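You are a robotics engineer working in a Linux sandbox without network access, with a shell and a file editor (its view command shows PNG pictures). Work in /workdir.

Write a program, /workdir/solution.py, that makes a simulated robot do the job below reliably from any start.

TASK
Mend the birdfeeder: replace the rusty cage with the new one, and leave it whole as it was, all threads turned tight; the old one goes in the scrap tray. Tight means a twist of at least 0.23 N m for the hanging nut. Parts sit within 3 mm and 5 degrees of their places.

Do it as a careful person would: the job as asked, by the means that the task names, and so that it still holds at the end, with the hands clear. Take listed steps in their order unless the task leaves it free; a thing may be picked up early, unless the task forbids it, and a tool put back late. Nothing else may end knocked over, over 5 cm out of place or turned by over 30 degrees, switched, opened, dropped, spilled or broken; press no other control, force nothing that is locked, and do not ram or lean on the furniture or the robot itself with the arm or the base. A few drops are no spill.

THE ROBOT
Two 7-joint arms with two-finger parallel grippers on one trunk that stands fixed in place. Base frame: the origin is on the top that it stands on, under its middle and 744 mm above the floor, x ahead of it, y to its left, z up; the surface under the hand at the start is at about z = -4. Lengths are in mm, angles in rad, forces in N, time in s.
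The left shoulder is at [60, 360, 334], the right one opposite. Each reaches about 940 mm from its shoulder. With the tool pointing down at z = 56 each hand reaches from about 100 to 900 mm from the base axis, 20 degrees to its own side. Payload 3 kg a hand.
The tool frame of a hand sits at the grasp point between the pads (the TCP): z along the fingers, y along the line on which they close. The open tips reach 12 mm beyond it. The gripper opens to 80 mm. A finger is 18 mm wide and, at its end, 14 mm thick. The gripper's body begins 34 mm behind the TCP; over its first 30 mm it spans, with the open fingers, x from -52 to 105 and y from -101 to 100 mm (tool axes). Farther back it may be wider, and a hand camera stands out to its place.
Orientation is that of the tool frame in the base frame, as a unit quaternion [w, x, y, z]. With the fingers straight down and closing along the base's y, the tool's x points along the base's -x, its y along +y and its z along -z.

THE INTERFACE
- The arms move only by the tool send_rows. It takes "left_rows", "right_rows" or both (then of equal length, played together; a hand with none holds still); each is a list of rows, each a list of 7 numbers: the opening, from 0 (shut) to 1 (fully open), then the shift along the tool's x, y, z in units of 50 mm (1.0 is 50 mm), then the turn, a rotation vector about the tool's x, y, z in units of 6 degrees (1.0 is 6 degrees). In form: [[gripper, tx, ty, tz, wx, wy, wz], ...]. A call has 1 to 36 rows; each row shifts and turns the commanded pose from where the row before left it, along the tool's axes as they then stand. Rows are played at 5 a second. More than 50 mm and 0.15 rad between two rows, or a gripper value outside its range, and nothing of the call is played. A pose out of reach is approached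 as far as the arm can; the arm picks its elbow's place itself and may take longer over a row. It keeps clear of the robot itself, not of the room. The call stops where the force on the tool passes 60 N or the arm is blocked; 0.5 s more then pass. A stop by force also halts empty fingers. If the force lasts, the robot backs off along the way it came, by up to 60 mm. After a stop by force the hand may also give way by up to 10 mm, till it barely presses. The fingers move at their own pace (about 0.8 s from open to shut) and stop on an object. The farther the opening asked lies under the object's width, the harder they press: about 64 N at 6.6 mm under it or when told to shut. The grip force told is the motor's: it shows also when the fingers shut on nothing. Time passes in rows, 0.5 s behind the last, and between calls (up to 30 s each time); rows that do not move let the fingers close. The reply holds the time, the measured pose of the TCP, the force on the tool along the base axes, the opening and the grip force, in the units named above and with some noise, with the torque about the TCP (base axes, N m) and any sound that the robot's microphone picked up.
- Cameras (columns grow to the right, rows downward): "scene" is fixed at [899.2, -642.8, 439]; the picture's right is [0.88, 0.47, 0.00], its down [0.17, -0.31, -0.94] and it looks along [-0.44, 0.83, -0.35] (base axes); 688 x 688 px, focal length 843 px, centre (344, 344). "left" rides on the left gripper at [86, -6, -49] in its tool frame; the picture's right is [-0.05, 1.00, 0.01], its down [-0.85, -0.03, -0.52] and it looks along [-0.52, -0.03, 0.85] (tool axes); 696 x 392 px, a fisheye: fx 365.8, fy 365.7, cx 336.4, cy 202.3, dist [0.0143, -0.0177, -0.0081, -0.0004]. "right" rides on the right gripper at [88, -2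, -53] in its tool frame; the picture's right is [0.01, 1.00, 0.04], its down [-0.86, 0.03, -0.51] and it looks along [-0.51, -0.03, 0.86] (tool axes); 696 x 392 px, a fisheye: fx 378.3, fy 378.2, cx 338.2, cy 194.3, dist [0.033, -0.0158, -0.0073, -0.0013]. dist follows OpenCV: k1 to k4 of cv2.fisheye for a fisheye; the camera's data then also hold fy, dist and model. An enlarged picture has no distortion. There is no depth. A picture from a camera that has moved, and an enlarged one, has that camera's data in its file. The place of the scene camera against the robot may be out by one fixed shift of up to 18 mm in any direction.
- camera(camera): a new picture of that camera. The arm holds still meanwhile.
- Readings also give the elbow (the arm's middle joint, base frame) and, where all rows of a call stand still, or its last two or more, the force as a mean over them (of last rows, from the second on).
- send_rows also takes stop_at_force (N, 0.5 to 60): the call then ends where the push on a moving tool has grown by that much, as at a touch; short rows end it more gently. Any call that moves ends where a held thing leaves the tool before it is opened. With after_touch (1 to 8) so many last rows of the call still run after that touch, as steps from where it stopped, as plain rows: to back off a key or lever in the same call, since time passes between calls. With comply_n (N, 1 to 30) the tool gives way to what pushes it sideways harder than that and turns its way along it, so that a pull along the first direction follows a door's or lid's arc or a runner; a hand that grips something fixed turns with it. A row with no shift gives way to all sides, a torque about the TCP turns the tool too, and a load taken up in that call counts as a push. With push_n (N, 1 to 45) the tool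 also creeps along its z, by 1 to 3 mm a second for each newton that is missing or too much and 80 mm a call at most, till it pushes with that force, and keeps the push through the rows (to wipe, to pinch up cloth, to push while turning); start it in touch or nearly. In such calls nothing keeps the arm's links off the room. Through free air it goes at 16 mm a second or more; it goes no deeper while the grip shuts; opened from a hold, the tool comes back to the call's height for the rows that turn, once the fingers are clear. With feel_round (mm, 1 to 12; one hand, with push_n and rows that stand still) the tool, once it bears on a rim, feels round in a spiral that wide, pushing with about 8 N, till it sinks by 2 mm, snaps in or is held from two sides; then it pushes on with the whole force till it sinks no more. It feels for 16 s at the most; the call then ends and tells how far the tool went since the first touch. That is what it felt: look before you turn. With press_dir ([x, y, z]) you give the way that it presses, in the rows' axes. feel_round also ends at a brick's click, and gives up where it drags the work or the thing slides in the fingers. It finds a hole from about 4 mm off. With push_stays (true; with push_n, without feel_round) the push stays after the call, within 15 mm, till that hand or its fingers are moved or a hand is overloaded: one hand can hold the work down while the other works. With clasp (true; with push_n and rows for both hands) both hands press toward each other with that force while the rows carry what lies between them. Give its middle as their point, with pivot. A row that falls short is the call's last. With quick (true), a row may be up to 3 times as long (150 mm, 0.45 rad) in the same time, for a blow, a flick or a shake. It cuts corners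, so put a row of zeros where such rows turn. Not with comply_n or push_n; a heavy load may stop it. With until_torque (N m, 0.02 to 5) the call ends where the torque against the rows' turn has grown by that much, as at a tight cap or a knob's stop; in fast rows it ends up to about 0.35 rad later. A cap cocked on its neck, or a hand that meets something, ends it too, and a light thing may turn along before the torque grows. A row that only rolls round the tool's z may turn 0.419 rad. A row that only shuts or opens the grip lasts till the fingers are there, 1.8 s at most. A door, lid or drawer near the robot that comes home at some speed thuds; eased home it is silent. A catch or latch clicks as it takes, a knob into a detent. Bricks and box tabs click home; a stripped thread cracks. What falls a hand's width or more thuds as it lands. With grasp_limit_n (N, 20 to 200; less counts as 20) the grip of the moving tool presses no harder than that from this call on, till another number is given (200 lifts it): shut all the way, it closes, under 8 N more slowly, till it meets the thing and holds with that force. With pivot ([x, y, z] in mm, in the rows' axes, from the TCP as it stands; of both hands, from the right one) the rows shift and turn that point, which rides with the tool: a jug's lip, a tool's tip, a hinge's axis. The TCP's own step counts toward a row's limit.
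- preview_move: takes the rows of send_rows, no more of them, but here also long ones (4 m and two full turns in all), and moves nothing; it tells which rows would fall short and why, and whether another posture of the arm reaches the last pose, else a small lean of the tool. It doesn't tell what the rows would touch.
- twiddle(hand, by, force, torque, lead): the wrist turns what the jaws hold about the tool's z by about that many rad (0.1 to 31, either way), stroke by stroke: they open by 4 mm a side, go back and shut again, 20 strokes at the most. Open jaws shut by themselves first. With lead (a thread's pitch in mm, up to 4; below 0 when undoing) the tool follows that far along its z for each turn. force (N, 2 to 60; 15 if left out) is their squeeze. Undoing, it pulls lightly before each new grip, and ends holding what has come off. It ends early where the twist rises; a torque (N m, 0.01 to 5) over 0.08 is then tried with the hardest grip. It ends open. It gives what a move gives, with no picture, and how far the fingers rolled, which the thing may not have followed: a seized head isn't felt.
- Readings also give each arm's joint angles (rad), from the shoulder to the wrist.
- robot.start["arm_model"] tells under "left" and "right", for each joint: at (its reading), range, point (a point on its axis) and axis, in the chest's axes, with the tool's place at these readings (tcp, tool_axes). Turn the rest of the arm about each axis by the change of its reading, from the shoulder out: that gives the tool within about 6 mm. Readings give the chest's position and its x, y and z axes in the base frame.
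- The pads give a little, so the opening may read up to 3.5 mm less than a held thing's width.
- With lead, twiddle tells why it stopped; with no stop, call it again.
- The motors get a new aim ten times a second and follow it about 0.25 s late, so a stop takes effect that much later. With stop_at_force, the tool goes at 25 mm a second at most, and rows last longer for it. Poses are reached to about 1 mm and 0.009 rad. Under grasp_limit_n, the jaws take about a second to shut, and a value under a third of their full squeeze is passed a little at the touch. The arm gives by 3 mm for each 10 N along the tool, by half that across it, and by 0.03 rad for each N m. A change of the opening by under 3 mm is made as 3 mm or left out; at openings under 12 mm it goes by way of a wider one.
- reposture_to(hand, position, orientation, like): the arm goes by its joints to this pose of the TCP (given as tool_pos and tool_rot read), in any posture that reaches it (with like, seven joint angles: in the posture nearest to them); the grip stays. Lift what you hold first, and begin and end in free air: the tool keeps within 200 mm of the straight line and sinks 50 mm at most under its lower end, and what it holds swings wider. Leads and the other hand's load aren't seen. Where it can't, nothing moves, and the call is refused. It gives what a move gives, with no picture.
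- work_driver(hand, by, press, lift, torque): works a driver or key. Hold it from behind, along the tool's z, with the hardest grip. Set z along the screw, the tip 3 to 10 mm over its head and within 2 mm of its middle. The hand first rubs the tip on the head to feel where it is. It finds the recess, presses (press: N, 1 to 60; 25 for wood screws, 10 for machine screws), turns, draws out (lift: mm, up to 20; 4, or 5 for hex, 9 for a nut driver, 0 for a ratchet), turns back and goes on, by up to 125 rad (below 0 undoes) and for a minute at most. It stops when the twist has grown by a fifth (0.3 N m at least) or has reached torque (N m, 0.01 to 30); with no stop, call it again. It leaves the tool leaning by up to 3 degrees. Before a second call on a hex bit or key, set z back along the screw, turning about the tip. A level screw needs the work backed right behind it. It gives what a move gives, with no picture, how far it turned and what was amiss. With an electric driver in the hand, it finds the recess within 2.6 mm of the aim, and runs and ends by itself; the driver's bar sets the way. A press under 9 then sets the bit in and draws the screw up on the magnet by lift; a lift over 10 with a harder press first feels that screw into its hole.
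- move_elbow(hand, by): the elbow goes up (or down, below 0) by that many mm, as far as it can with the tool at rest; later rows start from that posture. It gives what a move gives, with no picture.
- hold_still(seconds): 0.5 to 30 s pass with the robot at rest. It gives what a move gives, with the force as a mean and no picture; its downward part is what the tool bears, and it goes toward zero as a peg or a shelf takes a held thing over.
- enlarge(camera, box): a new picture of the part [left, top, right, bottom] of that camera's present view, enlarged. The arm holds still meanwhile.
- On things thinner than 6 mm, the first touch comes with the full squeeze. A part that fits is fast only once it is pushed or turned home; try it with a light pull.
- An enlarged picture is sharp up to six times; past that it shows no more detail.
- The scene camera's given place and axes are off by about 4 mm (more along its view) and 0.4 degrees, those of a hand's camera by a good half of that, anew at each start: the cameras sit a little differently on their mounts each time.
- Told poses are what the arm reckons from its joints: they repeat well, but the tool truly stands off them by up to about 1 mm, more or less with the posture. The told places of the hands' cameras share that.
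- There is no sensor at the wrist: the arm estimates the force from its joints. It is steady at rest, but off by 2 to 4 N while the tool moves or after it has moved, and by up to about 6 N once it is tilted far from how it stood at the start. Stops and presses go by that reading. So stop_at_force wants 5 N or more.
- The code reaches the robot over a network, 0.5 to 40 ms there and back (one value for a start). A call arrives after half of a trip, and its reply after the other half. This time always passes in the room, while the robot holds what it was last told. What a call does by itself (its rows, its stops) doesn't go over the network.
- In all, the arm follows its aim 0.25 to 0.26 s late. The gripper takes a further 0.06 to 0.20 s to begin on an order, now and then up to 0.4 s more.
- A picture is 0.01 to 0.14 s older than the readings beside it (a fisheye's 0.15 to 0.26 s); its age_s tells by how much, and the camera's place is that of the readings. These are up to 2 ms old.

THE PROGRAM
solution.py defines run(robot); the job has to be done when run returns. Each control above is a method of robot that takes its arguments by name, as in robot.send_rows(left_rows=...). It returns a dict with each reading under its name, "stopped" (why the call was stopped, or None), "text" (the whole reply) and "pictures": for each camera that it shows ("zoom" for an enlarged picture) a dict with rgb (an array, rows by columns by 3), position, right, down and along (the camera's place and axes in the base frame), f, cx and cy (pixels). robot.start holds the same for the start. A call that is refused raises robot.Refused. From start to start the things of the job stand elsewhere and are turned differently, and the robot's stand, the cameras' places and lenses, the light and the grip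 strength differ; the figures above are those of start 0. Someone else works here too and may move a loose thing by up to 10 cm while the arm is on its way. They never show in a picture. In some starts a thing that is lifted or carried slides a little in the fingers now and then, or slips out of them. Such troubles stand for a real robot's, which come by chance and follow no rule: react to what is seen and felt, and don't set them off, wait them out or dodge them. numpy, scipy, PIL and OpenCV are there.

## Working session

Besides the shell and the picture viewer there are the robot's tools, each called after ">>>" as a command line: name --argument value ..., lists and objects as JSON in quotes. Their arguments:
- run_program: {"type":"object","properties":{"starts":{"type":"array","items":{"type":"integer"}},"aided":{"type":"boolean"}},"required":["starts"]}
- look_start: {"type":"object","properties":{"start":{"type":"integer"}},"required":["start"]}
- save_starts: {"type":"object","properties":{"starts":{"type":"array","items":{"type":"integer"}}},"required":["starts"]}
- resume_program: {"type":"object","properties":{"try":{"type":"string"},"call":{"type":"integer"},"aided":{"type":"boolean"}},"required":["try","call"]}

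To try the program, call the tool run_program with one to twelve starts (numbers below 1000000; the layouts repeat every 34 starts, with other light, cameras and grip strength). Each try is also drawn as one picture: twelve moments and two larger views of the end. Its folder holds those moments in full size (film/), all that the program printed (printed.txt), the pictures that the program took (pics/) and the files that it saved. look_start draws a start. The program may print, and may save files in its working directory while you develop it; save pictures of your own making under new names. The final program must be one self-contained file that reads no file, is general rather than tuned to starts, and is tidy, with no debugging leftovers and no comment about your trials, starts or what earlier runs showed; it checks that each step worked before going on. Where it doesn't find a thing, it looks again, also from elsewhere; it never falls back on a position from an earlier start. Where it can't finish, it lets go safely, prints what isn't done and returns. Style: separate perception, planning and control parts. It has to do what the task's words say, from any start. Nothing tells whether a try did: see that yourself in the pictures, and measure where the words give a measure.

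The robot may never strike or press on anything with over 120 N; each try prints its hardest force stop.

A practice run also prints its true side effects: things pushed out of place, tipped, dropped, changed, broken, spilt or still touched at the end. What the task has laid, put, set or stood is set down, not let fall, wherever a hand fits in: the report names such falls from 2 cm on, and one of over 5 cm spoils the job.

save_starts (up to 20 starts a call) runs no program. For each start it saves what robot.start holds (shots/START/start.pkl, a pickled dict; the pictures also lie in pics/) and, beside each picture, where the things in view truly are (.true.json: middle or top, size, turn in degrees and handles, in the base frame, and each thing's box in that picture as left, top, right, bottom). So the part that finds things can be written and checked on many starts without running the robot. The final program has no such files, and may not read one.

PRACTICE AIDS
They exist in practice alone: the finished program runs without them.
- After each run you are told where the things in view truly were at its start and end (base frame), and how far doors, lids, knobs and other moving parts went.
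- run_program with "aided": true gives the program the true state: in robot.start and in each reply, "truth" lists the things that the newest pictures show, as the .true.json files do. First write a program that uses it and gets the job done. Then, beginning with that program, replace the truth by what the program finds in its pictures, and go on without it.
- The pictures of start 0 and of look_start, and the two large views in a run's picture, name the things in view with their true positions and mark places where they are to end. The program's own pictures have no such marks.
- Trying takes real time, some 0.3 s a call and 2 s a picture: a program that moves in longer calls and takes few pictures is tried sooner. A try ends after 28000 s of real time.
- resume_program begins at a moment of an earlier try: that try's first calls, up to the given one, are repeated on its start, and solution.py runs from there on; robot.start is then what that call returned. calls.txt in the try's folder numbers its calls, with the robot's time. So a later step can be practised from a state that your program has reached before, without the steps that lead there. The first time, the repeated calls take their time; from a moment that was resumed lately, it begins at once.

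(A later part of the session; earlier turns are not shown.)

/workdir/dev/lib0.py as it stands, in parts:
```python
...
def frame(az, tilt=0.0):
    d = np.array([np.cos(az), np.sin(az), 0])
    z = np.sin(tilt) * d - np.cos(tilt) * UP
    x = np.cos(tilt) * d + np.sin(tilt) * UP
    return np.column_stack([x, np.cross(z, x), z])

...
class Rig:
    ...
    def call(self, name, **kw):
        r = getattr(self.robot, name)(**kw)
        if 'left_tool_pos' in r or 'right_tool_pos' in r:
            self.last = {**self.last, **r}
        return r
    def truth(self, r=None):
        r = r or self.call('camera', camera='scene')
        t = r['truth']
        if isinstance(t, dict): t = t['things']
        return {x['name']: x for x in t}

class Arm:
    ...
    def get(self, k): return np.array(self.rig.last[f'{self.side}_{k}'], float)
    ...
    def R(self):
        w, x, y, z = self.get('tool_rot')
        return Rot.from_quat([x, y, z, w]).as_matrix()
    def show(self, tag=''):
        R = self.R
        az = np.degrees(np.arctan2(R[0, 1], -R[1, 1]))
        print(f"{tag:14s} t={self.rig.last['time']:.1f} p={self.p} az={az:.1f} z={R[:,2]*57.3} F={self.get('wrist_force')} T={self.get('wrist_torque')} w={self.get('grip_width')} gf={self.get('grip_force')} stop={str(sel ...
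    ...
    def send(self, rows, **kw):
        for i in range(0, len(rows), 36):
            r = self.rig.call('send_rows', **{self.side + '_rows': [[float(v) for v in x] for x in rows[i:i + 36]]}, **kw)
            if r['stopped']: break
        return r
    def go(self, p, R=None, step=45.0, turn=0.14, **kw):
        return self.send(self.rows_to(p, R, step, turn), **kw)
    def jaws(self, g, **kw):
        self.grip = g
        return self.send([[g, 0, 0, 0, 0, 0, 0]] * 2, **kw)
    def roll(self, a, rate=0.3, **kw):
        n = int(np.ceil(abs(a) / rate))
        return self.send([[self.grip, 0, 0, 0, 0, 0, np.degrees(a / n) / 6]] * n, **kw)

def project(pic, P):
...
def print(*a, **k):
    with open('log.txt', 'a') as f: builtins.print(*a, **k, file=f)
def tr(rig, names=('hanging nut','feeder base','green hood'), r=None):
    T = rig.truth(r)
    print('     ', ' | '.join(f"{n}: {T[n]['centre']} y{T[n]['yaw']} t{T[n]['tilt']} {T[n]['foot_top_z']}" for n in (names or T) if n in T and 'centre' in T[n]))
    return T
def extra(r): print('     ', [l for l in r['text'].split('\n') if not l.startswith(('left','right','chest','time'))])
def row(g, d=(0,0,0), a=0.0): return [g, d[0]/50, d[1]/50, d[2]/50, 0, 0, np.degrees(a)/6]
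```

```bash
cd /workdir; d=$(ls -d runs/* | tail -1); cat $d/log.txt | sed 's/z=\[[^]]*\] //; s/ stop=None//; s/\.0,/,/g; s/\.0\]/]/g' | grep -v "^left\|^chest" | cut -c1-200; tail -1 $d/calls.txt
```

```text
      feeder base: [542, 54, 95] y-147.0 t0 [8, 183] | hanging nut: [542, 54, 202] y61.0 t0 [179, 225] | green hood: [543, 54, 150] y-147.0 t0 [127, 173]
               t=305.6 p=[541.3  54.1 195.8] az=-120.1 F=[ 0.4 -0.1 -0.2] T=[ 0.07  0.06 -0.01] w=43.5 gf=0.1
               t=312.6 p=[541.8  54.1 196.1] az=-0.7 F=[ 1.2  0.  -0.2] T=[-0.11  0.15  0.13] w=44.4 gf=0.0
stroke 0       t=319.4 p=[542.  54. 196.] az=-0.9 F=[ 0.5  0.3 -0.7] T=[-0.12  0.09  0.11] w=44.4 gf=0.1
      feeder base: [542, 54, 95] y-148.0 t0 [8, 183] | hanging nut: [542, 54, 201] y180.0 t0 [178, 224] | green hood: [543, 53, 150] y-148.0 t0 [127, 173]
      []
stroke 1       t=326.3 p=[541.3  54.3 196.1] az=-0.7 F=[1.6 0.  0.1] T=[-0.06  0.15  0.  ] w=44.4 gf=0.0
stroke 2       t=333.1 p=[541.2  54.  196.2] az=-0.8 F=[ 1.5 -0.6 -0.2] T=[-0.04  0.19 -0.03] w=44.4 gf=0.1
stroke 3       t=340.1 p=[541.7  54.1 195.7] az=-0.7 F=[0.7 0.2 0.2] T=[-0.04  0.15  0.06] w=44.2 gf=0.0
stroke 4       t=346.9 p=[541.2  54.1 195.9] az=-0.6 F=[ 1.5 -0.3 -0.7] T=[-0.06  0.23 -0.07] w=44.2 gf=0.0
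      feeder base: [542, 54, 95] y-149.0 t0 [8, 183] | hanging nut: [542, 54, 199] y-165.0 t0 [176, 222] | green hood: [543, 54, 150] y-149.0 t0 [127, 173]
      []
stroke 5       t=354.4 p=[541.5  54.2 196.1] az=-1.0 F=[ 1.7 -0.2  0.1] T=[ 0.01  0.29 -0.02] w=43.9 gf=0.1
stroke 6       t=361.2 p=[541.4  53.8 196. ] az=-0.9 F=[ 0.6 -0.3  0.1] T=[ 0.17  0.02 -0.01] w=43.9 gf=0.1
stroke 7       t=368.0 p=[541.4  54.2 196.1] az=-0.8 F=[ 1.4  0.3 -0.4] T=[ 0.03  0.27 -0.01] w=44.1 gf=0.0
stroke 8       t=375.1 p=[541.5  54.6 195.8] az=-0.8 F=[ 0.2  0.  -0.2] T=[0.11 0.13 0.08] w=44.1 gf=0.1
stroke 9       t=381.7 p=[541.2  54.2 195.7] az=-0.7 F=[-0.3 -0.3  0.2] T=[ 0.07 -0.01  0.11] w=44.0 gf=0.1
      feeder base: [543, 54, 95] y-150.0 t0 [8, 183] | hanging nut: [543, 54, 197] y30.0 t0 [174, 219] | green hood: [543, 54, 150] y-150.0 t0 [127, 173]
      []
grip           t=384.2 p=[543.2  53.8 190.3] az=-1.1 F=[0.3 0.3 0.1] T=[0.   0.03 0.05] w=26.0 gf=33.0
part 0 0       t=386.5 p=[544.9  54.8 190.1] az=-21.0 F=[-5.5 -6.  29.5] T=[-0.2   0.3   0.12] w=26.0 gf=32.7
time: 386.5
right_tool_pos: [544.9, 54.8, 190.1]
right_tool_rot: [-0.001, 0.983, -0.182, 0.003]
right_wrist_force: [-5.5, -6, 29.5]
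right_mean force: [-5.53, -6.13, 29.39]
right_wrist_torque: [-0.2, 0.3, 0.12]
right_grip_width: 26.0
right_grip_force: 32.7
right_joint angles: [0.194, 0.497, 0.569, 1.854, -0.342, 0.885, -1.852]
right_elbow: [259.1, -276.1, 578.9]
right joints allow a turn about the tool's z of: [4.189, -2.094]
part 0 1       t=388.9 p=[545.4  55.4 189.9] az=-41.0 F=[-3.7 -6.  30.9] T=[-0.02  0.33  0.13] w=26.0 gf=32.8
part 0 2       t=391.2 p=[545.3  55.4 189.7] az=-61.0 F=[-3.  -4.  28.6] T=[-0.1   0.21  0.03] w=26.0 gf=32.5
      feeder base: [545, 56, 95] y-150.0 t0 [8, 183] | hanging nut: [545, 56, 196] y-30.0 t0 [174, 219] | green hood: [545, 56, 150] y-150.0 t0 [127, 173]
part 0 3       t=393.6 p=[545.4  55.5 189.6] az=-80.9 F=[-4.8 -3.8 30.4] T=[-0.19  0.14  0.17] w=26.0 gf=32.6
part 0 4       t=395.9 p=[545.1  55.5 189.5] az=-100.8 F=[-4.5 -1.2 31.4] T=[-0.17  0.21  0.13] w=26.0 gf=32.5
part 0 5       t=398.3 p=[544.9  55.8 189.4] az=-121.2 F=[-4.2 -3.3 31.2] T=[0.09 0.02 0.11] w=26.0 gf=33.3
      feeder base: [546, 57, 95] y-150.0 t0 [8, 183] | hanging nut: [546, 57, 196] y-90.0 t0 [173, 219] | green hood: [546, 57, 150] y-150.0 t0 [127, 173]
part 0 6       t=400.6 p=[544.8  56.1 189.6] az=-141.0 F=[-3.4 -2.9 30.6] T=[-0.05  0.11  0.05] w=26.0 gf=33.2
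part 0 7       t=403.0 p=[544.7  56.5 189.5] az=-160.9 F=[-2.6 -1.3 28.8] T=[-0.24  0.08  0.06] w=26.0 gf=33.1
part 0 8       t=405.3 p=[545.3  57.  189.2] az=178.9 F=[-3.3 -1.9 30. ] T=[-0.05  0.23  0.1 ] w=26.1 gf=33.3
      feeder base: [547, 57, 95] y-150.0 t0 [8, 183] | hanging nut: [547, 57, 196] y-150.0 t0 [173, 219] | green hood: [547, 57, 150] y-150.0 t0 [127, 173]
unload         t=406.7 p=[544.3  55.8 189.1] az=178.9 F=[ 2.6  3.2 11.4] T=[-0.14  0.1   0.08] w=26.1 gf=32.7
back           t=409.7 p=[543.7  54.1 184. ] az=-0.6 F=[ 0.4 -0.8  2.7] T=[0.02 0.08 0.12] w=44.1 gf=0.2
grip           t=412.4 p=[546.5  56.6 188.1] az=-1.3 F=[ 1.1  0.7 -0.5] T=[0.1  0.1  0.08] w=26.2 gf=33.2
part 1 0       t=414.7 p=[548.2  58.1 187.8] az=-21.1 F=[-4.1 -4.3 30.6] T=[-0.23  0.31  0.05] w=26.2 gf=32.6
part 1 1       t=417.0 p=[548.3  58.1 187.7] az=-41.1 F=[-3.4 -5.1 29.4] T=[-0.03  0.19  0.01] w=26.2 gf=32.6
part 1 2       t=419.4 p=[548.4  58.2 187.6] az=-61.0 F=[-4.7 -3.7 29.5] T=[-0.08  0.29  0.09] w=26.2 gf=32.9
      feeder base: [548, 58, 95] y-150.0 t0 [8, 183] | hanging nut: [548, 59, 196] y-121.0 t0 [173, 219] | green hood: [548, 58, 150] y-150.0 t0 [127, 173]
part 1 3       t=421.8 p=[548.4  58.3 187.5] az=-81.1 F=[-5.3 -4.  30.2] T=[0.04 0.27 0.13] w=26.2 gf=32.5
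part 1 4       t=424.1 p=[548.4  58.4 187.3] az=-101.0 F=[-3.4 -2.  30.7] T=[-0.05  0.43  0.02] w=26.2 gf=33.6
part 1 5       t=426.4 p=[548.3  58.6 187. ] az=-120.9 F=[-3.2 -1.9 29.8] T=[-0.18  0.21  0.16] w=26.2 gf=32.9
      feeder base: [549, 59, 95] y-150.0 t0 [8, 183] | hanging nut: [549, 59, 196] y179.0 t0 [173, 219] | green hood: [549, 59, 150] y-150.0 t0 [127, 173]
part 1 6       t=428.8 p=[548.4  58.8 186.9] az=-140.8 F=[-3.3 -3.2 29.5] T=[-0.01  0.22  0.09] w=26.2 gf=32.9
part 1 7       t=431.2 p=[548.3  59.  186.9] az=-161.0 F=[-5.  -3.4 30.9] T=[0.   0.01 0.24] w=26.2 gf=33.5
part 1 8       t=433.5 p=[548.3  59.2 186.7] az=179.1 F=[-1.1  0.3 30.3] T=[-0.35  0.17  0.01] w=26.2 gf=33.1
      feeder base: [550, 59, 95] y-150.0 t0 [8, 183] | hanging nut: [550, 59, 196] y119.0 t0 [173, 219] | green hood: [550, 59, 150] y-150.0 t0 [127, 173]
unload         t=434.9 p=[547.9  59.  186.7] az=179.1 F=[ 2.3  3.  13.1] T=[-0.09 -0.12  0.06] w=26.2 gf=32.9
back           t=438.0 p=[547.8  57.  184. ] az=-0.7 F=[4.1 0.6 9.5] T=[0.06 0.36 0.16] w=44.2 gf=0.0
grip           t=440.7 p=[548.9  58.4 185.1] az=-1.3 F=[2.7 0.5 0.5] T=[0.09 0.38 0.11] w=26.5 gf=32.9
part 2 0       t=443.1 p=[550.4  59.7 185. ] az=-20.9 F=[-4.8 -5.1 31. ] T=[-0.05  0.35 -0.01] w=26.5 gf=33.2
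part 2 1       t=445.4 p=[550.9  60.1 184.9] az=-41.0 F=[-3.1 -4.9 30.1] T=[-0.16  0.31  0.06] w=26.5 gf=33.2
part 2 2       t=447.7 p=[551.1  60.5 184.8] az=-61.2 F=[-2.3 -2.2 29.4] T=[-0.05  0.52  0.21] w=26.5 gf=32.7
      feeder base: [550, 63, 95] y-151.0 t0 [8, 183] | hanging nut: [550, 63, 196] y-146.0 t0 [173, 219] | green hood: [550, 63, 150] y156.0 t0 [127, 173]
part 2 3       t=450.1 p=[550.4  60.6 184.7] az=-81.1 F=[-3.3 -2.2 28.5] T=[-0.07  0.3   0.16] w=26.5 gf=32.6
part 2 4       t=452.4 p=[550.5  61.3 184.3] az=-101.1 F=[-5.5 -2.4 30.8] T=[0.09 0.16 0.08] w=26.6 gf=32.8
part 2 5       t=454.8 p=[550.3  61.9 184.2] az=-121.1 F=[-2.9  0.8 30.6] T=[0.08 0.28 0.04] w=26.6 gf=32.8
      feeder base: [552, 65, 95] y-152.0 t0 [8, 183] | hanging nut: [552, 65, 196] y154.0 t0 [173, 219] | green hood: [552, 64, 150] y97.0 t0 [127, 173]
part 2 6       t=457.2 p=[549.7  62.4 184.2] az=-141.0 F=[-4.4  1.2 29.7] T=[0.04 0.13 0.1 ] w=26.6 gf=32.6
part 2 7       t=459.5 p=[551.1  62.3 184. ] az=-161.0 F=[-5.   0.8 31. ] T=[0.03 0.02 0.07] w=26.5 gf=32.6
part 2 8       t=461.9 p=[551.   63.5 183.8] az=178.9 F=[-2.9  3.5 29.4] T=[-0.15 -0.14  0.2 ] w=26.5 gf=33.2
      feeder base: [555, 63, 95] y-153.0 t0 [8, 183] | hanging nut: [555, 63, 196] y94.0 t0 [173, 219] | green hood: [554, 63, 150] y37.0 t0 [127, 173]
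unload         t=463.3 p=[550.4  60.6 183.8] az=179.0 F=[ 0.9  4.1 14.3] T=[-0.03 -0.11  0.14] w=26.5 gf=33.2
back           t=466.4 p=[550.9  60.7 184. ] az=-1.0 F=[ 4.4  1.9 15.8] T=[0.02 0.32 0.07] w=43.5 gf=0.1
grip           t=469.1 p=[553.   61.5 184. ] az=-1.3 F=[ 1.6 -0.1  6.4] T=[-0.07  0.1   0.11] w=26.5 gf=33.3
part 3 0       t=471.4 p=[554.6  62.  183.9] az=-20.9 F=[-3.2 -3.9 28.6] T=[-0.13  0.66  0.19] w=26.5 gf=33.1
part 3 1       t=473.8 p=[554.8  62.  183.8] az=-40.9 F=[-4.8 -4.5 30.2] T=[-0.22  0.19  0.09] w=26.5 gf=33.0
part 3 2       t=476.1 p=[555.1  62.5 183.8] az=-60.9 F=[-4.1 -4.1 29.9] T=[-0.44  0.24  0.  ] w=26.5 gf=33.2
      feeder base: [553, 66, 95] y-150.0 t0 [8, 183] | hanging nut: [553, 66, 196] y-154.0 t0 [173, 219] | green hood: [553, 66, 150] y-18.0 t0 [127, 173]
part 3 3       t=478.5 p=[554.7  62.8 183.7] az=-81.0 F=[-2.7 -0.9 29.2] T=[-0.47  0.3   0.16] w=26.5 gf=33.1
part 3 4       t=480.8 p=[554.4  63.3 183.6] az=-101.0 F=[-4.2 -1.1 29.6] T=[-0.41  0.3   0.01] w=26.5 gf=33.2
part 3 5       t=483.2 p=[553.6  64.  183.5] az=-121.0 F=[-4.6 -1.  30.2] T=[-0.27  0.21 -0.06] w=26.5 gf=32.9
      feeder base: [556, 67, 95] y-151.0 t0 [8, 183] | hanging nut: [556, 67, 196] y146.0 t0 [173, 219] | green hood: [556, 67, 150] y-78.0 t0 [127, 173]
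part 3 6       t=485.6 p=[554.6  64.2 183.5] az=-141.0 F=[-4.4  0.5 30.9] T=[-0.47  0.23  0.16] w=26.5 gf=33.4
part 3 7       t=487.9 p=[555.2  64.5 183.6] az=-161.1 F=[-2.5  3.5 30.3] T=[-0.46  0.3   0.06] w=26.5 gf=32.8
part 3 8       t=490.2 p=[556.1  63.7 183.2] az=179.0 F=[ 1.8  1.3 29.6] T=[-0.55  0.54  0.21] w=26.5 gf=33.1
      feeder base: [560, 63, 95] y-156.0 t0 [8, 183] | hanging nut: [560, 63, 196] y86.0 t0 [173, 219] | green hood: [561, 63, 150] y-137.0 t0 [127, 173]
unload         t=491.6 p=[555.4  62.  183.5] az=178.7 F=[ 2.   1.8 14.9] T=[-0.49  0.14  0.07] w=26.5 gf=33.2
back           t=494.8 p=[554.4  63.1 184. ] az=-1.0 F=[ 3.5  2.8 12.6] T=[-0.11  0.3   0.09] w=44.5 gf=0.1
grip           t=497.7 p=[558.8  61.1 184. ] az=-1.1 F=[-0.8 -1.1  5.6] T=[ 0.09  0.24 -0.01] w=26.4 gf=33.0
part 4 0       t=500.0 p=[560.2  61.7 184. ] az=-21.1 F=[-2.7 -4.2 30.5] T=[-0.16  0.41  0.07] w=26.4 gf=33.3
part 4 1       t=502.3 p=[560.   61.6 183.9] az=-41.2 F=[-5.4 -3.  29.7] T=[-0.28 -0.02  0.17] w=26.4 gf=33.4
part 4 2       t=504.7 p=[560.2  62.5 184. ] az=-61.0 F=[-4.1 -4.1 28.8] T=[-0.1   0.1   0.14] w=26.4 gf=33.2
      feeder base: [558, 67, 95] y-153.0 t0 [8, 183] | hanging nut: [558, 67, 196] y-170.0 t0 [173, 219] | green hood: [558, 67, 150] y170.0 t0 [127, 173]
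part 4 3       t=507.1 p=[560.2  63.2 183.7] az=-81.4 F=[-3.4 -2.4 30.3] T=[-0.23  0.26  0.02] w=26.4 gf=33.3
part 4 4       t=509.4 p=[559.9  63.6 183.6] az=-101.2 F=[-5.1  0.4 29.1] T=[-0.18  0.12  0.09] w=26.4 gf=33.0
part 4 5       t=511.8 p=[559.9  63.9 183.5] az=-121.3 F=[-5.3 -1.4 29.6] T=[-0.19 -0.02  0.08] w=26.4 gf=32.8
      feeder base: [563, 69, 95] y-157.0 t0 [8, 183] | hanging nut: [563, 69, 196] y130.0 t0 [173, 219] | green hood: [563, 68, 150] y110.0 t0 [127, 173]
part 4 6       t=514.1 p=[561.2  63.8 183.5] az=-141.1 F=[-2.9 -0.2 29.6] T=[0.   0.08 0.02] w=26.4 gf=32.8
part 4 7       t=516.5 p=[561.7  63.3 183.4] az=-161.1 F=[-2.5 -0.4 31.6] T=[-0.47  0.06  0.17] w=26.4 gf=33.6
part 4 8       t=518.8 p=[562.5  63.2 183.3] az=178.9 F=[ 0.3  0.4 29.5] T=[-0.8 -0.1  0.4] w=26.4 gf=32.7
      feeder base: [568, 63, 95] y-167.0 t0 [8, 183] | hanging nut: [568, 63, 196] y70.0 t0 [173, 219] | green hood: [568, 63, 150] y51.0 t0 [127, 173]
unload         t=520.2 p=[561.5  61.9 183.3] az=178.7 F=[ 3.5  1.7 13.6] T=[-0.41 -0.24  0.21] w=26.4 gf=33.1
back           t=523.6 p=[559.9  62.6 183.9] az=-1.3 F=[ 3.   3.  16.3] T=[0.01 0.21 0.11] w=44.4 gf=0.1
286 523.6 s send_rows
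```

```bash
cd /workdir; awk '$2>378 && $2<385' runs/007_start1/calls.txt; cat > dev/show.sh <<'EOF'
d=${1:-$(ls -d runs/* | tail -1)}
cat $d/log.txt | sed 's/z=\[[^]]*\] //; s/ stop=None//; s/\.0,/,/g; s/\.0\]/]/g; s/  */ /g' | grep -v "^left\|^chest" | cut -c1-200; tail -1 $d/calls.txt
EOF
cat > dev/e6.py <<'EOF'

def run(robot):
    rig = Rig(robot); rig.call('hold_still', seconds=0.5); L, A = Arm(rig, 'left'), Arm(rig, 'right')
    names = ('feeder base', 'hanging nut')
    T = tr(rig, names); N = T['hanging nut']
    A.grip = 0.55
    A.roll(-0.53)
    for k in range(3):
        N = T['hanging nut']
        A.grip = 0.55
        A.go([N['centre'][0], N['centre'][1], N['foot_top_z'][1] - 29], step=2); A.jaws(0); A.show('grip')
        out = []
        for j in range(12):
            r = A.send([row(0, a=np.pi/24)] * 2, push_n=30)
            r = rig.call('hold_still', seconds=1.0)
            out.append(A.get('wrist_torque')[2])
        print(out); A.show('end')
        T = tr(rig, names)
        A.send([row(0)]*10, push_n=1); A.show('unload')
        A.send([row(0.55)] + [row(0.55, a=-np.pi/8)] * 8); A.show('back')
        if abs(T['feeder base']['yaw'] + 147) > 25: break
EOF
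cat dev/lib0.py dev/e6.py > solution.py
```

```text
205 381.7 s send_rows
206 381.7 s camera
207 382.9 s send_rows
208 384.2 s send_rows
```

>>> resume_program --try "007_start1" --call 205 --aided true

```text
start 1: the program ran to its end; ended at 497 s after 90 calls; force stops 0; side effects: the hand isn't clear of feeder roof; picture: runs/008_start1/film.png
truly, at the start (base frame, mm): feeder base middle [540.0, 56.0, 95.0], turned 136.0 degrees; new cage middle [531.0, 272.0, 65.0], turned -44.0 degrees; green hood middle [540.0, 56.0, 150.0], turned 136.0 degrees; hanging nut middle [540.0, 56.0, 196.0], turned 136.0 degrees; rusty cage middle [540.0, 56.0, 70.0], turned 136.0 degrees; feeder scrap top [418.0, -176.0, 12.0], turned 6.0 degrees; bird feeder leaflet middle [263.0, 176.0, 135.0], turned 93.0 degrees; scrap tray middle [418.0, -176.0, 22.0], turned 6.0 degrees; cork project board middle [414.0, 69.0, 3.0], turned 93.0 degrees
truly, at the end (base frame, mm): feeder base middle [557.0, 63.0, 95.0], turned 24.0 degrees; new cage middle [557.0, 62.0, 70.0], turned 126.0 degrees; green hood middle [556.0, 63.0, 150.0], turned 24.0 degrees; hanging nut middle [557.0, 63.0, 196.0], turned -138.0 degrees; rusty cage middle [418.0, -173.0, 69.0], turned -147.0 degrees; cork project board middle [415.0, 69.0, 3.0], turned 93.0 degrees; bird feeder leaflet middle [264.0, 177.0, 135.0], turned 93.0 degrees; scrap tray middle [419.0, -175.0, 22.0], turned 6.0 degrees
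```

```bash
cd /workdir; d=$(ls -d runs/* | tail -1); sed -i 's/np.float64//g' $d/log.txt; sh dev/show.sh
```

```text
 feeder base: [543, 54, 95] y-150.0 t0 [8, 183] | hanging nut: [543, 54, 197] y30.0 t0 [174, 219]
grip t=386.4 p=[542.9 54.1 190.2] az=29.4 F=[1.1 0.6 0.3] T=[-0.06 0.2 0.06] w=26.4 gf=33.5
[(0.12), (0.09), (0.08), (0.02), (0.03), (0.11), (0.22), (0.11), (-0.03), (0.02), (0.01), (0.13)]
end t=416.1 p=[545.1 56.8 189.6] az=-150.5 F=[-2. -2.9 29.8] T=[-0.16 0.03 0.13] w=26.4 gf=33.7
 feeder base: [546, 57, 95] y-150.0 t0 [8, 183] | hanging nut: [546, 57, 196] y-150.0 t0 [173, 219]
unload t=418.7 p=[543. 54.3 189.7] az=-150.7 F=[0.5 0.8 0.8] T=[-0.15 -0.13 0.01] w=26.4 gf=33.1
back t=421.4 p=[542.7 54.8 190.2] az=29.9 F=[ 1.4 -0.7 0.5] T=[0.03 0.15 0.08] w=44.4 gf=0.0
grip t=423.7 p=[546.6 56.1 189.8] az=29.3 F=[ 1. -1.6 0.8] T=[0.11 0.09 0.04] w=26.4 gf=33.0
[(0.07), (0.09), (-0.05), (0.11), (0.07), (0.0), (0.14), (0.06), (0.23), (0.17), (0.3), (0.32)]
end t=453.4 p=[549.2 59.6 187.7] az=-150.2 F=[ 1.1 0.2 28.2] T=[ 0.07 -0.02 0.32] w=26.4 gf=33.0
 feeder base: [553, 61, 95] y-166.0 t0 [8, 183] | hanging nut: [553, 61, 196] y38.0 t0 [173, 218]
unload t=456.0 p=[546.9 56.1 187.6] az=-150.7 F=[1.6 0.6 0.2] T=[0.05 0.02 0.17] w=26.4 gf=33.1
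back t=458.7 p=[546.6 56. 187. ] az=29.7 F=[1.5 0. 0.1] T=[0.09 0.1 0.17] w=44.4 gf=0.1
grip t=461.6 p=[553. 61.2 189. ] az=29.2 F=[ 1.2 -0.5 -0.6] T=[ 0.01 0.16 -0.04] w=26.3 gf=33.1
[(0.24), (0.25), (0.25), (0.25), (0.21), (0.33), (0.37), (0.11), (0.37), (0.38), (0.35), (0.26)]
end t=491.4 p=[556.4 63.6 187.8] az=-150.5 F=[ 1.1 -1.3 29.2] T=[-0.1 -0.22 0.26] w=26.1 gf=32.8
 feeder base: [560, 65, 95] y24.0 t0 [8, 183] | hanging nut: [560, 65, 196] y-137.0 t0 [173, 218]
unload t=494.0 p=[553.3 61.3 187.8] az=-150.7 F=[0.9 1.1 0.7] T=[-0.09 0.03 0.17] w=26.2 gf=32.9
back t=496.8 p=[552.8 61.5 187.7] az=29.7 F=[0.9 0.5 0.2] T=[ 0.01 0.11 -0.02] w=44.2 gf=0.1
295 496.8 s send_rows
```

```bash
cd /workdir; cat > dev/e6.py <<'EOF'

def run(robot):
    rig = Rig(robot); rig.call('hold_still', seconds=0.5); L, A = Arm(rig, 'left'), Arm(rig, 'right')
    names = ('feeder base', 'hanging nut')
    T = tr(rig, names); N = T['hanging nut']
    A.grip = 0.55
    A.roll(-0.53)
    A.go([N['centre'][0], N['centre'][1], N['foot_top_z'][1] - 29], step=2); A.jaws(0)
    A.send([row(0)] + [row(0, a=np.pi/8)] * 8 + [row(0), row(0.55)] + [row(0.55, a=-np.pi/8)] * 8, push_n=8)
    A.jaws(0); A.roll(1.6); A.show()
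    for push, tq in ((15, .3), (15, .4), (15, .5), (30, .3), (30, .4), (30, .5), (30, .7), (42, .5), (42, .7)):
        r = A.send([row(0)] * 5, push_n=push); t0 = A.get('wrist_torque')[2]
        r = A.send([row(0, a=0.04)] * (32 if (push, tq) == (15, .3) else 8), push_n=push, until_torque=tq); A.show(f'{push} {tq} {t0}'); 
        if 'sound' in r['text']: extra(r)
        ts = []
        for k in range(3):
            rig.call('hold_still', seconds=0.5); ts.append(float(A.get('wrist_torque')[2]))
        T = rig.truth(); print(ts, 'base', T['feeder base']['centre'], T['feeder base']['yaw'], 'rel', (T['hanging nut']['yaw'] - T['feeder base']['yaw']) % 360)
    A.send([row(0)]*10, push_n=1); A.show('unload')
    A.jaws(0.55)
EOF
cat dev/lib0.py dev/e6.py > solution.py
```

```text
(no output)
```

>>> resume_program --try "007_start1" --call 205 --aided true

```text
start 1: the program ran to its end; ended at 470 s after 64 calls; force stops 0; side effects: the hand isn't clear of feeder roof; picture: runs/009_start1/film.png
truly, at the start (base frame, mm): feeder base middle [540.0, 56.0, 95.0], turned 136.0 degrees; new cage middle [531.0, 272.0, 65.0], turned -44.0 degrees; green hood middle [540.0, 56.0, 150.0], turned 136.0 degrees; hanging nut middle [540.0, 56.0, 196.0], turned 136.0 degrees; rusty cage middle [540.0, 56.0, 70.0], turned 136.0 degrees; feeder scrap top [418.0, -176.0, 12.0], turned 6.0 degrees; bird feeder leaflet middle [263.0, 176.0, 135.0], turned 93.0 degrees; scrap tray middle [418.0, -176.0, 22.0], turned 6.0 degrees; cork project board middle [414.0, 69.0, 3.0], turned 93.0 degrees
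truly, at the end (base frame, mm): feeder base middle [548.0, 62.0, 95.0], turned 178.0 degrees; new cage middle [549.0, 62.0, 70.0], turned -80.0 degrees; green hood middle [549.0, 62.0, 150.0], turned 177.0 degrees; hanging nut middle [548.0, 62.0, 196.0], turned -9.0 degrees; rusty cage middle [418.0, -173.0, 69.0], turned -147.0 degrees; feeder scrap top [418.0, -176.0, 12.0], turned 6.0 degrees; cork project board middle [414.0, 69.0, 3.0], turned 93.0 degrees; bird feeder leaflet middle [264.0, 177.0, 135.0], turned 93.0 degrees; scrap tray middle [418.0, -176.0, 22.0], turned 6.0 degrees
```

```bash
cd /workdir; sh dev/show.sh
```

```text
 feeder base: [543, 54, 95] y-150.0 t0 [8, 183] | hanging nut: [543, 54, 197] y30.0 t0 [174, 219]
 t=395.1 p=[543.1 53.9 189.7] az=-62.3 F=[ 1.8 1.1 -0.2] T=[-0.11 0.18 -0.03] w=26.4 gf=32.9
15 0.3 -0.02 t=403.5 p=[544.6 55.3 189.6] az=-102.0 F=[ 0.4 -0.4 0.5] T=[-0.07 0.27 0. ] w=26.4 gf=32.5 stop=stopped in row 18 (right hand): the torque grew by the amount asked; the commanded pose is
[0.01, 0.02, 0.01] base [544, 53, 95] -152.0 rel 230.0
15 0.4 -0.05 t=411.2 p=[545.9 56.1 189.6] az=-113.1 F=[ 1.6 -0.8 0.5] T=[0.01 0.07 0.14] w=26.4 gf=32.9 stop=stopped in row 7 (right hand): the torque grew by the amount asked; the commanded pose is 
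[0.11, 0.12, 0.12] base [546, 54, 95] -152.0 rel 219.0
15 0.5 0.12 t=418.8 p=[547.2 58.2 189.5] az=-130.8 F=[ 0.7 -0.4 14.8] T=[-0.03 -0.16 0.18] w=26.4 gf=32.9
[0.09, 0.04, 0.04] base [547, 57, 95] -166.0 rel 216.0
30 0.3 -0.02 t=424.5 p=[547. 58.7 189.5] az=-132.1 F=[0.6 0.4 1.1] T=[0.01 0.19 0.04] w=26.4 gf=32.7 stop=stopped in row 3 (right hand): the torque grew by the amount asked; the commanded pose is 
[0.02, 0.02, 0.01] base [547, 57, 95] -165.0 rel 214.0
30 0.4 -0.02 t=430.3 p=[550.4 60.7 189.4] az=-134.5 F=[ 0.7 -2. 1.5] T=[0.09 0.22 0.22] w=26.4 gf=32.5 stop=stopped in row 3 (right hand): the torque grew by the amount asked; the commanded pose is 
[0.19, 0.2, 0.19] base [550, 60, 95] -166.0 rel 213.0
30 0.5 0.17 t=438.7 p=[553.2 64.3 187.9] az=-151.9 F=[ 0.1 -0.8 29.7] T=[-0.28 0.04 0.48] w=26.4 gf=33.2
[0.33, 0.22, 0.18] base [552, 63, 95] -168.0 rel 205.0
30 0.7 0.16 t=446.9 p=[553.6 64.5 187.3] az=-170.2 F=[ 2.5 0.5 31.2] T=[-0.01 0.28 0.52] w=26.4 gf=33.4
[0.35, 0.25, 0.23] base [553, 64, 95] 179.0 rel 203.0
42 0.5 0.18 t=454.5 p=[554.1 64.8 185.4] az=171.2 F=[-2.6 -3.7 43.5] T=[-0.45 0.2 0.4 ] w=26.3 gf=33.2
[0.3, 0.26, 0.24] base [553, 65, 95] 179.0 rel 189.0
42 0.7 0.2 t=462.6 p=[554.5 64.4 184.9] az=152.9 F=[ 0.2 -1. 40.4] T=[-0.46 0.31 0.56] w=26.5 gf=32.8
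[0.45, 0.38, 0.34] base [553, 65, 95] 178.0 rel 174.0
unload t=468.3 p=[549.7 60.8 184.9] az=152.1 F=[1.7 0.9 0.3] T=[0.03 0.17 0.17] w=26.4 gf=33.0
269 469.6 s send_rows
```

```bash
cd /workdir; cat >> dev/lib0.py <<'EOF'

def keep(rig, tag, r, cam):
    pic = dict(list(r['pictures'].values())[0]) if cam not in r['pictures'] else dict(r['pictures'][cam])
    pic['png'] = cv2.imencode('.png', pic.pop('rgb'))[1]
    t = r.get('truth', [])
    rig.n += 1
    pickle.dump(dict(pic=pic, cam=cam, truth=t, read={k: v for k, v in rig.last.items() if k.startswith(('left', 'right'))}), open(f'k{rig.n:03d}_{tag}.pkl', 'wb'))
def look(rig, tag, cam, P, half):
    if cam == 'scene': pic = rig.scene
    else:
        p0 = rig.robot.start['pictures'][cam]; a0 = Arm(Rig(rig.robot), cam); a = Arm(rig, cam)
        D = a.R @ a0.R.T
        pic = {**p0, 'position': a.p + D @ (p0['position'] - a0.p), **{k: D @ p0[k] for k in ('right', 'down', 'along')}}
    u, v = project(pic, P)[0]
    H, W = pic['rgb'].shape[:2]
    h = min(max(half * pic['f'] / np.linalg.norm(np.array(P) - pic['position']), 58), H / 2)
    u, v = np.clip(u, h, W - h), np.clip(v, h, H - h)
    r = rig.call('enlarge', camera=cam, box=[int(u-h), int(v-h), int(u+h), int(v+h)])
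    keep(rig, tag, r, cam)
    return r
EOF
cat > dev/e7.py <<'EOF'

def run(robot):
    rig = Rig(robot); L, A = Arm(rig, 'left'), Arm(rig, 'right')
    rig.scene = robot.start['pictures']['scene']
    T = rig.truth(robot.start)
    keep(rig, 'scene', robot.start, 'scene')
    L.go([540, 290, 400], frame(np.pi, 0.54)); L.show()
    A.go([540, -130, 400], frame(np.pi, 0.54)); A.show()
    for c in ('left', 'right'): keep(rig, 'survey', rig.call('camera', camera=c), c)
    N = T['hanging nut']; c = np.array(N['centre']); top = N['foot_top_z'][1]; s = T['feeder base']['size'][2] / 171
    C = T['new cage']; n = np.array([*C['centre'][:2], C['foot_top_z'][1]])
    L.go(n + [0, 0, 60], frame(np.radians(220), np.pi / 4)); look(rig, 'newcage', 'left', n, 50)
    L.go([540, 380, 350])
    A.go([c[0], c[1], top + 40], frame(np.radians(125), np.pi / 4)); look(rig, 'feeder', 'right', c - [0,0,70], 85); look(rig, 'nut', 'right', c, 30)
    az = np.radians((N['yaw'] - 110) % 180 + 110)
    A.go([c[0], c[1], top + 25], frame(np.radians(150))); look(rig, 'nut', 'right', c, 35)
    A.roll(-np.pi); A.go([c[0], c[1], top + 25]); look(rig, 'nut', 'right', c, 35)
    A.roll(np.radians(330) - az); A.go([c[0], c[1], top + 25], frame(az)); A.show()
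    A.jaws(0.55)
    A.go([c[0], c[1], N['foot_top_z'][0] + 18 * s + 13.5], step=15); A.show('down')
    A.jaws(0); A.show('shut')
    out = c - [60, -360, 0]; out[2] = 0; out /= np.linalg.norm(out)
    def rel(tag):
        T = rig.truth(); print(tag, 'base', T['feeder base']['centre'], T['feeder base']['yaw'], 'rel', (T['hanging nut']['yaw'] - T['feeder base']['yaw'] + 180) % 360 - 180, T['hanging nut']['foot_top_z'], round(s, 3))
    rel('start')
    d = A.R.T @ (-out * 0.13 * 38)
    A.send([row(0, d / 3)] * 3 + [row(0)] * 3, push_n=38); A.show('push')
    look(rig, 'grip', 'scene', c, 50)
    for sign in (-1, 1):
        ts = []
        for i in range(10):
            A.send([row(0, a=sign * 0.07)] * 2, push_n=38); ts.append(float(A.get('wrist_torque')[2]))
        print(ts); A.show(); rel('turned')
    A.send([row(0, -d / 3)] * 3 + [row(0)] * 5, push_n=1); A.show('unload')
    A.jaws(0.55); A.show('open')
    A.go(A.p + [0,0,60])
EOF
cat dev/lib0.py dev/e7.py > solution.py
```

```text
(no output)
```

>>> run_program --starts '[0,2,4,8,10,11,13,14]' --aided true

```text
start 0: the program ran to its end; ended at 45 s after 48 calls; force stops 0; side effects: none; picture: runs/010_start0/film.png
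truly, at the start (base frame, mm): feeder base middle [483.0, 41.0, 95.0], turned 104.0 degrees; new cage middle [463.0, 349.0, 64.0], turned -165.0 degrees; green hood middle [483.0, 41.0, 153.0], turned 104.0 degrees; hanging nut middle [483.0, 41.0, 201.0], turned -143.0 degrees; rusty cage middle [483.0, 41.0, 69.0], turned 104.0 degrees; feeder scrap top [411.0, -158.0, 8.0], turned -120.0 degrees; bird feeder leaflet middle [294.0, 213.0, 128.0], turned 85.0 degrees; scrap tray middle [411.0, -158.0, 19.0], turned -120.0 degrees; cork project board middle [428.0, 85.0, 0.0], turned 85.0 degrees
truly, at the end (base frame, mm): feeder base middle [483.0, 41.0, 95.0], turned 104.0 degrees; new cage middle [463.0, 349.0, 64.0], turned -165.0 degrees; green hood middle [483.0, 41.0, 153.0], turned 104.0 degrees; hanging nut middle [483.0, 41.0, 201.0], turned -143.0 degrees; rusty cage middle [483.0, 41.0, 69.0], turned 104.0 degrees; feeder scrap top [411.0, -158.0, 8.0], turned -120.0 degrees; cork project board middle [428.0, 85.0, 0.0], turned 85.0 degrees; bird feeder leaflet middle [294.0, 213.0, 128.0], turned 85.0 degrees; scrap tray middle [411.0, -158.0, 19.0], turned -120.0 degrees

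start 2: the program ran to its end; ended at 46 s after 48 calls; force stops 0; side effects: none; picture: runs/010_start2/film.png
truly, at the start (base frame, mm): feeder base middle [492.0, 91.0, 81.0], turned 81.0 degrees; new cage middle [534.0, 319.0, 53.0], turned 136.0 degrees; green hood middle [492.0, 91.0, 131.0], turned 81.0 degrees; hanging nut middle [492.0, 91.0, 174.0], turned 81.0 degrees; rusty cage middle [492.0, 91.0, 58.0], turned 81.0 degrees; feeder scrap top [327.0, -153.0, 4.0], turned -113.0 degrees; bird feeder leaflet middle [247.0, 248.0, 123.0], turned 75.0 degrees; scrap tray middle [327.0, -153.0, 15.0], turned -113.0 degrees; cork project board middle [363.0, 100.0, -4.0], turned 75.0 degrees
truly, at the end (base frame, mm): feeder base middle [492.0, 91.0, 81.0], turned 81.0 degrees; new cage middle [534.0, 319.0, 53.0], turned 136.0 degrees; green hood middle [492.0, 91.0, 131.0], turned 81.0 degrees; hanging nut middle [492.0, 91.0, 174.0], turned 81.0 degrees; rusty cage middle [492.0, 91.0, 58.0], turned 81.0 degrees; feeder scrap top [327.0, -153.0, 4.0], turned -113.0 degrees; cork project board middle [363.0, 100.0, -4.0], turned 75.0 degrees; bird feeder leaflet middle [247.0, 248.0, 123.0], turned 75.0 degrees; scrap tray middle [327.0, -153.0, 15.0], turned -113.0 degrees

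start 4: the program ran to its end; ended at 46 s after 48 calls; force stops 0; side effects: none; picture: runs/010_start4/film.png
truly, at the start (base frame, mm): feeder base middle [572.0, 47.0, 89.0], turned 62.0 degrees; new cage middle [519.0, 251.0, 59.0], turned 67.0 degrees; green hood middle [572.0, 47.0, 143.0], turned 62.0 degrees; hanging nut middle [572.0, 47.0, 189.0], turned 128.0 degrees; rusty cage middle [572.0, 47.0, 64.0], turned 62.0 degrees; feeder scrap top [417.0, -217.0, 6.0], turned 173.0 degrees; bird feeder leaflet middle [358.0, 175.0, 130.0], turned 76.0 degrees; scrap tray middle [417.0, -217.0, 17.0], turned 173.0 degrees; cork project board middle [469.0, 29.0, -2.0], turned 76.0 degrees
truly, at the end (base frame, mm): feeder base middle [572.0, 48.0, 89.0], turned 62.0 degrees; new cage middle [519.0, 252.0, 59.0], turned 67.0 degrees; green hood middle [572.0, 48.0, 143.0], turned 62.0 degrees; hanging nut middle [572.0, 48.0, 189.0], turned 128.0 degrees; rusty cage middle [572.0, 48.0, 64.0], turned 62.0 degrees; feeder scrap top [417.0, -217.0, 6.0], turned 173.0 degrees; cork project board middle [469.0, 29.0, -2.0], turned 76.0 degrees; bird feeder leaflet middle [358.0, 176.0, 130.0], turned 76.0 degrees; scrap tray middle [417.0, -217.0, 17.0], turned 173.0 degrees

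start 8: the program ran to its end; ended at 46 s after 48 calls; force stops 0; side effects: none; picture: runs/010_start8/film.png
truly, at the start (base frame, mm): feeder base middle [504.0, 52.0, 90.0], turned 71.0 degrees; new cage middle [429.0, 222.0, 59.0], turned 64.0 degrees; green hood middle [504.0, 52.0, 147.0], turned 72.0 degrees; hanging nut middle [504.0, 52.0, 196.0], turned 18.0 degrees; rusty cage middle [504.0, 52.0, 64.0], turned 72.0 degrees; feeder scrap top [426.0, -235.0, 4.0], turned -83.0 degrees; bird feeder leaflet middle [281.0, 170.0, 124.0], turned 86.0 degrees; scrap tray middle [426.0, -235.0, 15.0], turned -83.0 degrees; cork project board middle [421.0, 43.0, -5.0], turned 86.0 degrees
truly, at the end (base frame, mm): feeder base middle [504.0, 52.0, 90.0], turned 72.0 degrees; new cage middle [429.0, 222.0, 59.0], turned 64.0 degrees; green hood middle [504.0, 52.0, 147.0], turned 72.0 degrees; hanging nut middle [504.0, 52.0, 196.0], turned 18.0 degrees; rusty cage middle [504.0, 52.0, 64.0], turned 72.0 degrees; feeder scrap top [426.0, -235.0, 4.0], turned -83.0 degrees; cork project board middle [421.0, 43.0, -5.0], turned 86.0 degrees; bird feeder leaflet middle [281.0, 170.0, 124.0], turned 86.0 degrees; scrap tray middle [426.0, -235.0, 15.0], turned -83.0 degrees

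start 10: the program ran to its end; ended at 45 s after 48 calls; force stops 0; side effects: none; picture: runs/010_start10/film.png
truly, at the start (base frame, mm): feeder base middle [555.0, 18.0, 88.0], turned 30.0 degrees; new cage middle [559.0, 243.0, 58.0], turned 15.0 degrees; green hood middle [555.0, 18.0, 141.0], turned 30.0 degrees; hanging nut middle [555.0, 18.0, 186.0], turned 30.0 degrees; rusty cage middle [555.0, 18.0, 63.0], turned 30.0 degrees; feeder scrap top [382.0, -187.0, 6.0], turned -95.0 degrees; bird feeder leaflet middle [321.0, 217.0, 130.0], turned 78.0 degrees; cork project board middle [439.0, 74.0, -2.0], turned 78.0 degrees; scrap tray middle [382.0, -187.0, 16.0], turned -95.0 degrees
truly, at the end (base frame, mm): feeder base middle [554.0, 19.0, 88.0], turned 30.0 degrees; new cage middle [559.0, 243.0, 58.0], turned 15.0 degrees; green hood middle [554.0, 19.0, 141.0], turned 30.0 degrees; hanging nut middle [554.0, 19.0, 186.0], turned 31.0 degrees; rusty cage middle [554.0, 19.0, 63.0], turned 30.0 degrees; feeder scrap top [382.0, -187.0, 6.0], turned -95.0 degrees; cork project board middle [439.0, 74.0, -2.0], turned 78.0 degrees; bird feeder leaflet middle [321.0, 217.0, 130.0], turned 78.0 degrees; scrap tray middle [382.0, -187.0, 16.0], turned -95.0 degrees

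start 11: the program ran to its end; ended at 47 s after 48 calls; force stops 0; side effects: none; picture: runs/010_start11/film.png
truly, at the start (base frame, mm): feeder base middle [552.0, -35.0, 94.0], turned 121.0 degrees; new cage middle [475.0, 178.0, 64.0], turned -18.0 degrees; green hood middle [552.0, -35.0, 148.0], turned 121.0 degrees; hanging nut middle [552.0, -35.0, 193.0], turned 121.0 degrees; rusty cage middle [552.0, -35.0, 69.0], turned 121.0 degrees; feeder scrap top [429.0, -264.0, 12.0], turned -15.0 degrees; bird feeder leaflet middle [319.0, 124.0, 131.0], turned 83.0 degrees; scrap tray middle [429.0, -264.0, 24.0], turned -15.0 degrees; cork project board middle [450.0, -12.0, 3.0], turned 83.0 degrees
truly, at the end (base frame, mm): feeder base middle [552.0, -35.0, 94.0], turned 120.0 degrees; new cage middle [475.0, 178.0, 64.0], turned -18.0 degrees; green hood middle [552.0, -35.0, 148.0], turned 120.0 degrees; hanging nut middle [552.0, -35.0, 193.0], turned 122.0 degrees; rusty cage middle [552.0, -35.0, 69.0], turned 120.0 degrees; feeder scrap top [429.0, -264.0, 12.0], turned -15.0 degrees; cork project board middle [450.0, -12.0, 3.0], turned 83.0 degrees; bird feeder leaflet middle [319.0, 124.0, 131.0], turned 83.0 degrees; scrap tray middle [429.0, -264.0, 24.0], turned -15.0 degrees

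start 13: the program ran to its end; ended at 46 s after 48 calls; force stops 0; side effects: none; picture: runs/010_start13/film.png
truly, at the start (base frame, mm): feeder base middle [542.0, 26.0, 87.0], turned 57.0 degrees; new cage middle [466.0, 313.0, 58.0], turned -156.0 degrees; green hood middle [542.0, 26.0, 141.0], turned 57.0 degrees; hanging nut middle [542.0, 26.0, 185.0], turned 57.0 degrees; rusty cage middle [542.0, 26.0, 63.0], turned 57.0 degrees; feeder scrap top [427.0, -234.0, 6.0], turned -94.0 degrees; scrap tray middle [427.0, -234.0, 18.0], turned -94.0 degrees; bird feeder leaflet middle [272.0, 160.0, 125.0], turned 91.0 degrees
truly, at the end (base frame, mm): feeder base middle [541.0, 26.0, 87.0], turned 57.0 degrees; new cage middle [466.0, 313.0, 58.0], turned -156.0 degrees; green hood middle [541.0, 26.0, 141.0], turned 57.0 degrees; hanging nut middle [541.0, 26.0, 185.0], turned 58.0 degrees; rusty cage middle [541.0, 26.0, 63.0], turned 57.0 degrees; feeder scrap top [427.0, -234.0, 6.0], turned -94.0 degrees; cork project board middle [423.0, 46.0, -2.0], turned 91.0 degrees; bird feeder leaflet middle [272.0, 160.0, 125.0], turned 91.0 degrees; scrap tray middle [427.0, -234.0, 18.0], turned -94.0 degrees

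start 14: the program ran to its end; ended at 44 s after 48 calls; force stops 0; side effects: none; picture: runs/010_start14/film.png
truly, at the start (base frame, mm): feeder base middle [482.0, 106.0, 80.0], turned 55.0 degrees; new cage middle [514.0, 299.0, 53.0], turned -3.0 degrees; green hood middle [482.0, 106.0, 129.0], turned 55.0 degrees; hanging nut middle [482.0, 106.0, 169.0], turned 55.0 degrees; rusty cage middle [482.0, 106.0, 58.0], turned 55.0 degrees; feeder scrap top [394.0, -162.0, 6.0], turned 169.0 degrees; bird feeder leaflet middle [305.0, 222.0, 131.0], turned 75.0 degrees; scrap tray middle [394.0, -162.0, 17.0], turned 169.0 degrees
truly, at the end (base frame, mm): feeder base middle [482.0, 106.0, 80.0], turned 53.0 degrees; new cage middle [514.0, 299.0, 53.0], turned -3.0 degrees; green hood middle [481.0, 107.0, 129.0], turned 54.0 degrees; hanging nut middle [482.0, 106.0, 169.0], turned 55.0 degrees; rusty cage middle [481.0, 107.0, 58.0], turned 54.0 degrees; feeder scrap top [394.0, -162.0, 6.0], turned 169.0 degrees; cork project board middle [423.0, 73.0, -2.0], turned 75.0 degrees; bird feeder leaflet middle [305.0, 222.0, 131.0], turned 75.0 degrees; scrap tray middle [394.0, -162.0, 17.0], turned 169.0 degrees
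```

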